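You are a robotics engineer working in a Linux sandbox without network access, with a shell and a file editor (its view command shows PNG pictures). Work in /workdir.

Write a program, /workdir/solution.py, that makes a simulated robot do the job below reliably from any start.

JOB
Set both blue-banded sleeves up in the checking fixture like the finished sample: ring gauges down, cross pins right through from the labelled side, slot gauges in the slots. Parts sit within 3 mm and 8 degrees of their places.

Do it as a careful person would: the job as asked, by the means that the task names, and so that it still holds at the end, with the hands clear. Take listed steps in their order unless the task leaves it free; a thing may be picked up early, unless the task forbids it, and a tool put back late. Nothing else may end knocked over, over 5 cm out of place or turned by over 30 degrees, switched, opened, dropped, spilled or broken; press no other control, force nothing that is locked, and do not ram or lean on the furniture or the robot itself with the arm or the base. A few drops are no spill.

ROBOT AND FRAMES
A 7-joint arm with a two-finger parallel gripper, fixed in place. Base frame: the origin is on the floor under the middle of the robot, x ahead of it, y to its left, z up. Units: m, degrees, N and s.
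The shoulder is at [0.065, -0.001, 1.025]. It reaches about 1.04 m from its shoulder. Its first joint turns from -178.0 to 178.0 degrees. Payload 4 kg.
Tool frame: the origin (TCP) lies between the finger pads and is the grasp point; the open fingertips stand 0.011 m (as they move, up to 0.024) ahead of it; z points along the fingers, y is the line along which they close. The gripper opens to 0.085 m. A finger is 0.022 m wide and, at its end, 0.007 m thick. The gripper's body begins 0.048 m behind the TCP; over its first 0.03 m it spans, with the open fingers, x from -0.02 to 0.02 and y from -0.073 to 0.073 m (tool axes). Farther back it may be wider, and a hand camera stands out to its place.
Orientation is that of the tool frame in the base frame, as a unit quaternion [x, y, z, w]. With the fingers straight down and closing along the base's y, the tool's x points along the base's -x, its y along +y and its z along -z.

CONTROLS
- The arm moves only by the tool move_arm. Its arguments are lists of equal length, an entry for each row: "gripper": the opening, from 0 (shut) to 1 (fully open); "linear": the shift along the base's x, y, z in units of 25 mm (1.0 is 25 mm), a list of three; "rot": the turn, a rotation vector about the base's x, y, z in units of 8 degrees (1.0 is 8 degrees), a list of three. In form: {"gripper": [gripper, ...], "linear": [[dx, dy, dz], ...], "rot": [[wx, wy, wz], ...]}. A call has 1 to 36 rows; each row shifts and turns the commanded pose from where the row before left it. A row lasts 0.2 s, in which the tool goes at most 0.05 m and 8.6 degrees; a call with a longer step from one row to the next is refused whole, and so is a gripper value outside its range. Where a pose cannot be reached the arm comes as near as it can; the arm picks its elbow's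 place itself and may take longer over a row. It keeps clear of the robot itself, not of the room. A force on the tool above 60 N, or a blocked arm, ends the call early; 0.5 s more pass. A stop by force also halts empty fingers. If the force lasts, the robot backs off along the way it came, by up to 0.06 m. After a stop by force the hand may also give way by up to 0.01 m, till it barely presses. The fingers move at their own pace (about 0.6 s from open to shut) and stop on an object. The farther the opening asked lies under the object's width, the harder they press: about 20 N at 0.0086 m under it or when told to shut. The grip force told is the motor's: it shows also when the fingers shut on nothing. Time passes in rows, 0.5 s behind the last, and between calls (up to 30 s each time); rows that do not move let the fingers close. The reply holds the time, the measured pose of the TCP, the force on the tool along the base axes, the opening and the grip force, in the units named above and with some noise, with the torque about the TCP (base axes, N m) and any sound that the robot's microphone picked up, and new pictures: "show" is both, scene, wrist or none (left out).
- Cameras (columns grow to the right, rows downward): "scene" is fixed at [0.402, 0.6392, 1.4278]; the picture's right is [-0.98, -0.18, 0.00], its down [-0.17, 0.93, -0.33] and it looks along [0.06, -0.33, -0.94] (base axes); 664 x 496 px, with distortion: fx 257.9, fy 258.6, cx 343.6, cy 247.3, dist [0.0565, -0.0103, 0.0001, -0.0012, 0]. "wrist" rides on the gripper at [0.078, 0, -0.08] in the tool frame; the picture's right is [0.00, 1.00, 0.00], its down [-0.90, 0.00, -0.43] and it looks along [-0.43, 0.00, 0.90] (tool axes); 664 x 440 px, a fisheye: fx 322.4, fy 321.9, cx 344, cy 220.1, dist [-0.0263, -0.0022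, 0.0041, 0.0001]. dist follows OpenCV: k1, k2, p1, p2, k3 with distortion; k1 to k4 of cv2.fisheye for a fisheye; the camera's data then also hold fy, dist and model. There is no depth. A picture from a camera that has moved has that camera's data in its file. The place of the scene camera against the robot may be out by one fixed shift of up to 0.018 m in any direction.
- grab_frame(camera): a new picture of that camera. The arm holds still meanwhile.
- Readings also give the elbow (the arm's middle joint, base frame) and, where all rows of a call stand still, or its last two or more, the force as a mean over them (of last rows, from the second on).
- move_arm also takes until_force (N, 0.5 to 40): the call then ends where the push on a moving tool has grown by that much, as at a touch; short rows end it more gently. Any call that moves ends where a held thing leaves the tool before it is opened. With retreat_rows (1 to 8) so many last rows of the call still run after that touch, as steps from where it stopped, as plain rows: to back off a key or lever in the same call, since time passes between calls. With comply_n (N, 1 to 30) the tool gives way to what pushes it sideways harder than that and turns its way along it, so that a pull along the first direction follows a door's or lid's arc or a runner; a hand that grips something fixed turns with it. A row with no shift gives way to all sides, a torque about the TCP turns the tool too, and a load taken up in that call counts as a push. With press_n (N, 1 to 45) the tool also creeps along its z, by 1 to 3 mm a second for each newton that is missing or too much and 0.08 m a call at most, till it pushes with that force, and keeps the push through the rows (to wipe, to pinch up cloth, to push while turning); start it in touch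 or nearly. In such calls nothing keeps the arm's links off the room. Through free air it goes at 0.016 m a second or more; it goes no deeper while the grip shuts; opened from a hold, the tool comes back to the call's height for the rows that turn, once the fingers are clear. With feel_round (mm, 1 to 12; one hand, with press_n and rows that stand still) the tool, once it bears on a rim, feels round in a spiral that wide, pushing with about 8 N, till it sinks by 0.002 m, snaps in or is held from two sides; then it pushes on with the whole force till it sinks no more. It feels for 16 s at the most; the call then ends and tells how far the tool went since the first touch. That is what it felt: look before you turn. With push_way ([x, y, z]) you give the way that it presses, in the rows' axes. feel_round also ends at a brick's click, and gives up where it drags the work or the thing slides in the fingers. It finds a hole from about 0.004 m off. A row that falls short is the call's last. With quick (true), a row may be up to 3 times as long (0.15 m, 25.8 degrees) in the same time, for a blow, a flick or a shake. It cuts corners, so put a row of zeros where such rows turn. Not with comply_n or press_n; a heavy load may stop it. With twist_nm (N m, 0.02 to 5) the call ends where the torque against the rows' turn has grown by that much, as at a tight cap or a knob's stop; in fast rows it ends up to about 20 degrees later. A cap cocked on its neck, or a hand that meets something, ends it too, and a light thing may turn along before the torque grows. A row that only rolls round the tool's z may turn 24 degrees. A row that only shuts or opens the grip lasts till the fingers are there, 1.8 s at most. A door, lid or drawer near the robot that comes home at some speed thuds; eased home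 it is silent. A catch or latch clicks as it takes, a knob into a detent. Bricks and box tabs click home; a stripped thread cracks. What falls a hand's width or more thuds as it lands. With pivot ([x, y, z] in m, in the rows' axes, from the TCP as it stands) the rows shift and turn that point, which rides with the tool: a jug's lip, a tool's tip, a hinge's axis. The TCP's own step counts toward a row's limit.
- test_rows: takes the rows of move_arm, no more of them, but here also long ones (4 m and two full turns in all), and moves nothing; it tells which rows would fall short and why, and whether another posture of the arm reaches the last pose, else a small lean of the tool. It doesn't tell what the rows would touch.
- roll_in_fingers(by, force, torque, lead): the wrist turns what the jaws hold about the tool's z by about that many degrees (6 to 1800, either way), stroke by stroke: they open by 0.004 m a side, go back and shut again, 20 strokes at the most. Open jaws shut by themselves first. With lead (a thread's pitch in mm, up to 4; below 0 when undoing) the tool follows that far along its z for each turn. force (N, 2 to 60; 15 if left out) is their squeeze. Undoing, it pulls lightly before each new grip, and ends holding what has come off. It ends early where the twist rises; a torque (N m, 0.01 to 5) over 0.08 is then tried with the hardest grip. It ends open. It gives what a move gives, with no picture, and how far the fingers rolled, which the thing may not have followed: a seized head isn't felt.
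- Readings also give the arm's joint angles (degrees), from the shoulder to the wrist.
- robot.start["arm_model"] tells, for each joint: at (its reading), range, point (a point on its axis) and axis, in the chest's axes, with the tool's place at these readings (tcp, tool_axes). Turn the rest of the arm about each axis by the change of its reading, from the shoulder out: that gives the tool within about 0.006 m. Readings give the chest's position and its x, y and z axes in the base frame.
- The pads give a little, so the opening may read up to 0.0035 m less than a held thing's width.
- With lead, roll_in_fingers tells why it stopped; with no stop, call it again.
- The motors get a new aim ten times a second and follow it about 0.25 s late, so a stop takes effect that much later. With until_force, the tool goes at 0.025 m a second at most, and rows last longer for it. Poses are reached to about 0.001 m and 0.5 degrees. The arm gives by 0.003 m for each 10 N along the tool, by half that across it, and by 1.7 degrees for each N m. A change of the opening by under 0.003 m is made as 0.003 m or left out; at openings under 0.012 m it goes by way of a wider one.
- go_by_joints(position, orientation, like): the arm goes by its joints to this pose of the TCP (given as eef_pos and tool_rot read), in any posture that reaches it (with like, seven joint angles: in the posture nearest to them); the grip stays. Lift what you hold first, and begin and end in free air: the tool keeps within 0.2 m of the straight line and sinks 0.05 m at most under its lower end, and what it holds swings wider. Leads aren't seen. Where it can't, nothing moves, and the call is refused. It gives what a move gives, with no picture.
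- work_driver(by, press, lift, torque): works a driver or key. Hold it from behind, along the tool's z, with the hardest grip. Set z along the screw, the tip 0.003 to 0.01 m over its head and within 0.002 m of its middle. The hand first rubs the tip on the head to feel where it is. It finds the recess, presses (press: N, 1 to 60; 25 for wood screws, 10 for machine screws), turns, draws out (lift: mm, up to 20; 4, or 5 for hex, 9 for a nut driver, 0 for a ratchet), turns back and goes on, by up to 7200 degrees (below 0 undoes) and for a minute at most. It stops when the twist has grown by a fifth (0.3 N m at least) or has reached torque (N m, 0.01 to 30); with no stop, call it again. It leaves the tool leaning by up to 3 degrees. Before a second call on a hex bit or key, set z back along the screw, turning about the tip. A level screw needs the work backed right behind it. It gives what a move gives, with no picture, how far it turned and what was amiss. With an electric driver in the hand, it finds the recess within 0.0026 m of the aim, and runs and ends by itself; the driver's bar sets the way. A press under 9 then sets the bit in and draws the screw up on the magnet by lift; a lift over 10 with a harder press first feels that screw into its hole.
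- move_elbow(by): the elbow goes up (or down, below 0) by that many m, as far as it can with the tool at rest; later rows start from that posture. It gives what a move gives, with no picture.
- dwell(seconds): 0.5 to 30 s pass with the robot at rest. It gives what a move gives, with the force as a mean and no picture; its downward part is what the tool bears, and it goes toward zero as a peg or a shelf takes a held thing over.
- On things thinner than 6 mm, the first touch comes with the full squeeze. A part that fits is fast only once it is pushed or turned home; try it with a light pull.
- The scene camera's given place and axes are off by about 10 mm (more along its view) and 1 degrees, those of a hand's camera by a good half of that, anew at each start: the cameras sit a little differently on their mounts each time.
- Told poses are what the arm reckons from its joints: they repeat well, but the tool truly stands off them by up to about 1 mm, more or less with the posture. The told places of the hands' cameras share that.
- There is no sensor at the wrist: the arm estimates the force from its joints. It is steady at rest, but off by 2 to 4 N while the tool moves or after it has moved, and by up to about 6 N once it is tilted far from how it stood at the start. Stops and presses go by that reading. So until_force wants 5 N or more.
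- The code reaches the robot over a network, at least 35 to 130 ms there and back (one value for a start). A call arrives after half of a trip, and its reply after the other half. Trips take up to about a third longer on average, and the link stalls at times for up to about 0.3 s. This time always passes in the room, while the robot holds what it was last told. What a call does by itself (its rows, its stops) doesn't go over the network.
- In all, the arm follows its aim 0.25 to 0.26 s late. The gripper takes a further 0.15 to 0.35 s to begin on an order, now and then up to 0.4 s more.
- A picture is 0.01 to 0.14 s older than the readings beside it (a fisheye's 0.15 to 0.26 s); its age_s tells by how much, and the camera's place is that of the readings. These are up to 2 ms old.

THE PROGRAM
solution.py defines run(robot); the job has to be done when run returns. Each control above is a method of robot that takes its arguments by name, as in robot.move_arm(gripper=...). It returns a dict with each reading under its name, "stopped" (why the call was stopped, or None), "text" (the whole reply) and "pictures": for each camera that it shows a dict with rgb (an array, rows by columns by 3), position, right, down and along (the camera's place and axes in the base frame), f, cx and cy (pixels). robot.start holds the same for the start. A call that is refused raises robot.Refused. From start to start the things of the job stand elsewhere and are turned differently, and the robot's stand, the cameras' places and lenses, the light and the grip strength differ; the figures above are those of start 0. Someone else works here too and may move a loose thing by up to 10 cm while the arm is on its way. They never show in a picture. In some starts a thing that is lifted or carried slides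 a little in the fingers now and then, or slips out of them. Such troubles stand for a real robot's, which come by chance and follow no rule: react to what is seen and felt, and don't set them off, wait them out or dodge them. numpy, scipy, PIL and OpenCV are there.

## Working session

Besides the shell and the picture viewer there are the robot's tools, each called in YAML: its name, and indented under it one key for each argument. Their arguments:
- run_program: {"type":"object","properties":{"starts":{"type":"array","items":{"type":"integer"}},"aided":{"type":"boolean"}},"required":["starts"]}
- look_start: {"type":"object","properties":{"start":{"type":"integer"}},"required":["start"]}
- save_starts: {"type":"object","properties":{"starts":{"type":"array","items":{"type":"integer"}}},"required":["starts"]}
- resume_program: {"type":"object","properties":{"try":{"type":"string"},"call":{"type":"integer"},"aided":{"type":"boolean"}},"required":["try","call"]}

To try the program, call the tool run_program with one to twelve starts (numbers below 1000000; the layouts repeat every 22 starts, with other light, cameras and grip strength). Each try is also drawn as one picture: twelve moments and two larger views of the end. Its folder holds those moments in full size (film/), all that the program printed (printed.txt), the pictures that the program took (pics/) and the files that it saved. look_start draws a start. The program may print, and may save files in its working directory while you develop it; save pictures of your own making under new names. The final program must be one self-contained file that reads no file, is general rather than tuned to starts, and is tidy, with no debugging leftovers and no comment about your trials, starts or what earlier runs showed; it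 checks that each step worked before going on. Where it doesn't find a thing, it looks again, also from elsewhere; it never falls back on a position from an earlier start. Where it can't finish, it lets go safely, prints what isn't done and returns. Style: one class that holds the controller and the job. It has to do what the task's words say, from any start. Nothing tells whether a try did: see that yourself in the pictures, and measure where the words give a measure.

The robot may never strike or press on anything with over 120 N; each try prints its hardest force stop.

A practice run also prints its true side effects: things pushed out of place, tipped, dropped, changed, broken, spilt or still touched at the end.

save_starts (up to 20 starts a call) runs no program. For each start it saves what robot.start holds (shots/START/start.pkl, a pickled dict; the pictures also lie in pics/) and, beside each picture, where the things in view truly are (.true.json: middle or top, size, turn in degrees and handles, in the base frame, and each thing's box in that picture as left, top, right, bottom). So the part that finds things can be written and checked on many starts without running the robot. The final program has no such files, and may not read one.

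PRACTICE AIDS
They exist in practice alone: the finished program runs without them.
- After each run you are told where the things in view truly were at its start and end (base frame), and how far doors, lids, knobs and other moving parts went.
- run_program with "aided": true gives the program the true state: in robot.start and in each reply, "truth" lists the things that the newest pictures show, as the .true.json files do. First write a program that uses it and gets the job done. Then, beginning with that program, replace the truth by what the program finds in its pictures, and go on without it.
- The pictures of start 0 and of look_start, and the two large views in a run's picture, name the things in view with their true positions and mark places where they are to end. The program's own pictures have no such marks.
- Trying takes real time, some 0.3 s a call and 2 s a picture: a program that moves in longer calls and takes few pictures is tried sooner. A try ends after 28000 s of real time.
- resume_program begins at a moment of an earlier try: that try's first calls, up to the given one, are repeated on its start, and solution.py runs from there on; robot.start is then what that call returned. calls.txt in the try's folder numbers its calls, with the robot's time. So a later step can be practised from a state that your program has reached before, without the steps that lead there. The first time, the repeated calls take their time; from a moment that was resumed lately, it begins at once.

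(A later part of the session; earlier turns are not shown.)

View /workdir/v/a.png

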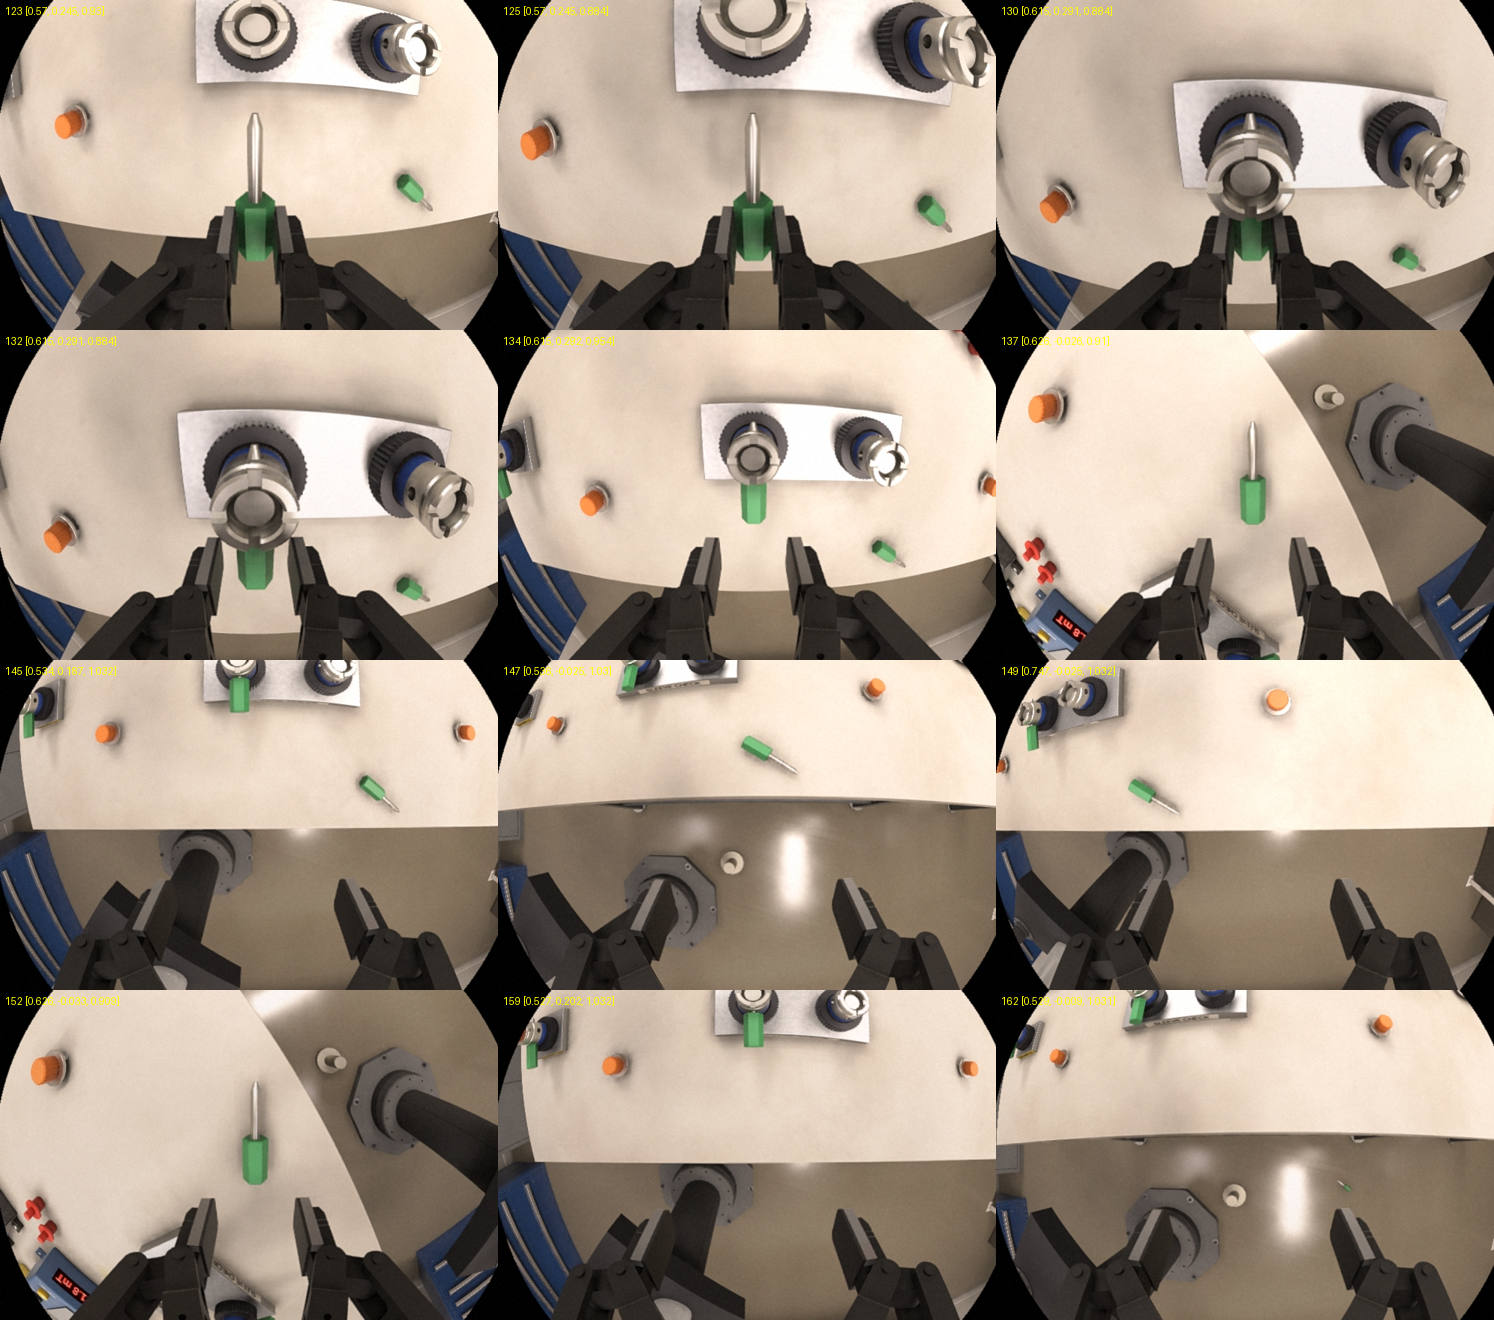

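```bash
cd /workdir; python lint.py; cmp solution.py runs/029_start13193/solution.py && echo "same as last run"; grep -nE "open\(|pickle|np\.load|imread|imwrite|truth|dbg|start ?[0-9]" solution.py | head; grep -nE "^(class|def|import|from) " solution.py; sed -n 1,30p solution.py; for d in runs/029_start*; do echo "$d: $(tr '\n' '|' < $d/printed.txt)"; done
```

```text
unused def __init__
no doc __init__
1422 lines False
same as last run
6:from itertools import combinations, product
7:from types import SimpleNamespace
9:import cv2
10:import numpy as np
11:from scipy.spatial.transform import Rotation
20:def length(v):
24:def unit(v):
28:def wrap(angle, period=360):
32:def bearing(v):
36:def angle_between(a, b):
40:def shift(vector):
46:def turn(vector):
52:def yaw(angle):
56:def pitch(angle):
60:def swing(a, b):
65:def about(point, rotation):
69:def inverse(pose):
73:def place(pose, points):
77:def gap(a, b):
82:def nudged(pose, change):
86:def steps(start, goal, step):
93:def circle(count):
98:def grid(*axes):
102:def crossing(eyes, ways, weights, damping=1e-9):
113:def drum(radii, low, high, paint, bore=0.0, x=0.0, trust=1.0):
119:def prism(corners, low, high, paint):
127:def box(x, y, low, high, paint):
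131:def pierce(solid, eyes, ways):
158:def cast(bodies, eyes, ways):
171:def outlines(solids, eye, spacing):
220:def lying(heading):
225:def hold(height, width, bite, tilts, floor=-1000, roll=0, final=True, penalty=0):
264:def mark_of(thing):
268:def underside(thing):
272:def plausible(part, least=0.45):
277:def fingertip(width):
282:def hand_body(tool, width):
300:def hand_hull(width):
314:def grip_turn(heading, tilt=0):
319:def landings(kind, grips, width, tilts):
332:def project(lens, points):
339:def unproject(lens, pixels):
347:def within(view, pixels):
353:def pick(image, pixels, how=cv2.INTER_CUBIC):
361:def bench_colour(rgb):
368:def label_paints(balanced):
381:def blobs(view, camera, paint):
391:def widen(heights, margin):
396:def on_the_level(thing):
402:def by(shifts, turns):
411:def visible_edges(pose, solids, others, eye, spacing):
429:def find_edges(view, camera, pose, solids, others, reach):
455:class Mishap(Exception):
459:class Hopeless(Mishap):
463:class Job:
1420:def run(robot):
"""Sets two sleeves up in the checking fixture, each with its ring gauge, cross pin and slot gauge.

Everything is found with the wrist camera, by matching solid models of the parts to its pictures.
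Poses are 4 x 4 matrices in the base frame. A part's z is its axis, toward its top or its tip.
"""
from itertools import combinations, product
from types import SimpleNamespace

import cv2
import numpy as np
from scipy.spatial.transform import Rotation

MM = 1e-3
DEG = np.pi / 180
UP = np.array([0.0, 0.0, 1.0])


# ---------------------------------------------------------------------------------------- geometry

def length(v):
    return np.linalg.norm(v, axis=-1)


def unit(v):
    return v / (length(v)[..., None] + 1e-12)


def wrap(angle, period=360):
    return (angle + period / 2) % period - period / 2

runs/029_start1082: Trouble: a sleeve is no longer where it was.|Both sleeves are set up.|
runs/029_start10991: Trouble: a cross pin slipped out of the fingers.|Trouble: a cross pin slipped out of the fingers.|Giving up: a cross pin was not found.|Not done: right cross pin, left slot gauge, right slot gauge.|
runs/029_start12092: Both sleeves are set up.|
runs/029_start13193: Trouble: a slot gauge slipped out of the fingers.|Both sleeves are set up.|
runs/029_start2183: Trouble: a ring gauge slipped out of the fingers.|Trouble: a slot gauge slipped out of the fingers.|Both sleeves are set up.|
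runs/029_start3284: Both sleeves are set up.|
runs/029_start4385: Trouble: a sleeve is no longer where it was.|Both sleeves are set up.|
runs/029_start5486: Trouble: a ring gauge slipped out of the fingers.|Trouble: a slot gauge was not gripped properly.|Both sleeves are set up.|
runs/029_start6587: Both sleeves are set up.|
runs/029_start7688: Trouble: a ring gauge was not gripped properly.|Trouble: a ring gauge slipped out of the fingers.|Both sleeves are set up.|
runs/029_start8789: Trouble: a sleeve is no longer where it was.|Both sleeves are set up.|
runs/029_start9890: Trouble: a sleeve is no longer where it was.|Trouble: a cross pin slipped out of the fingers.|Both sleeves are set up.|
```

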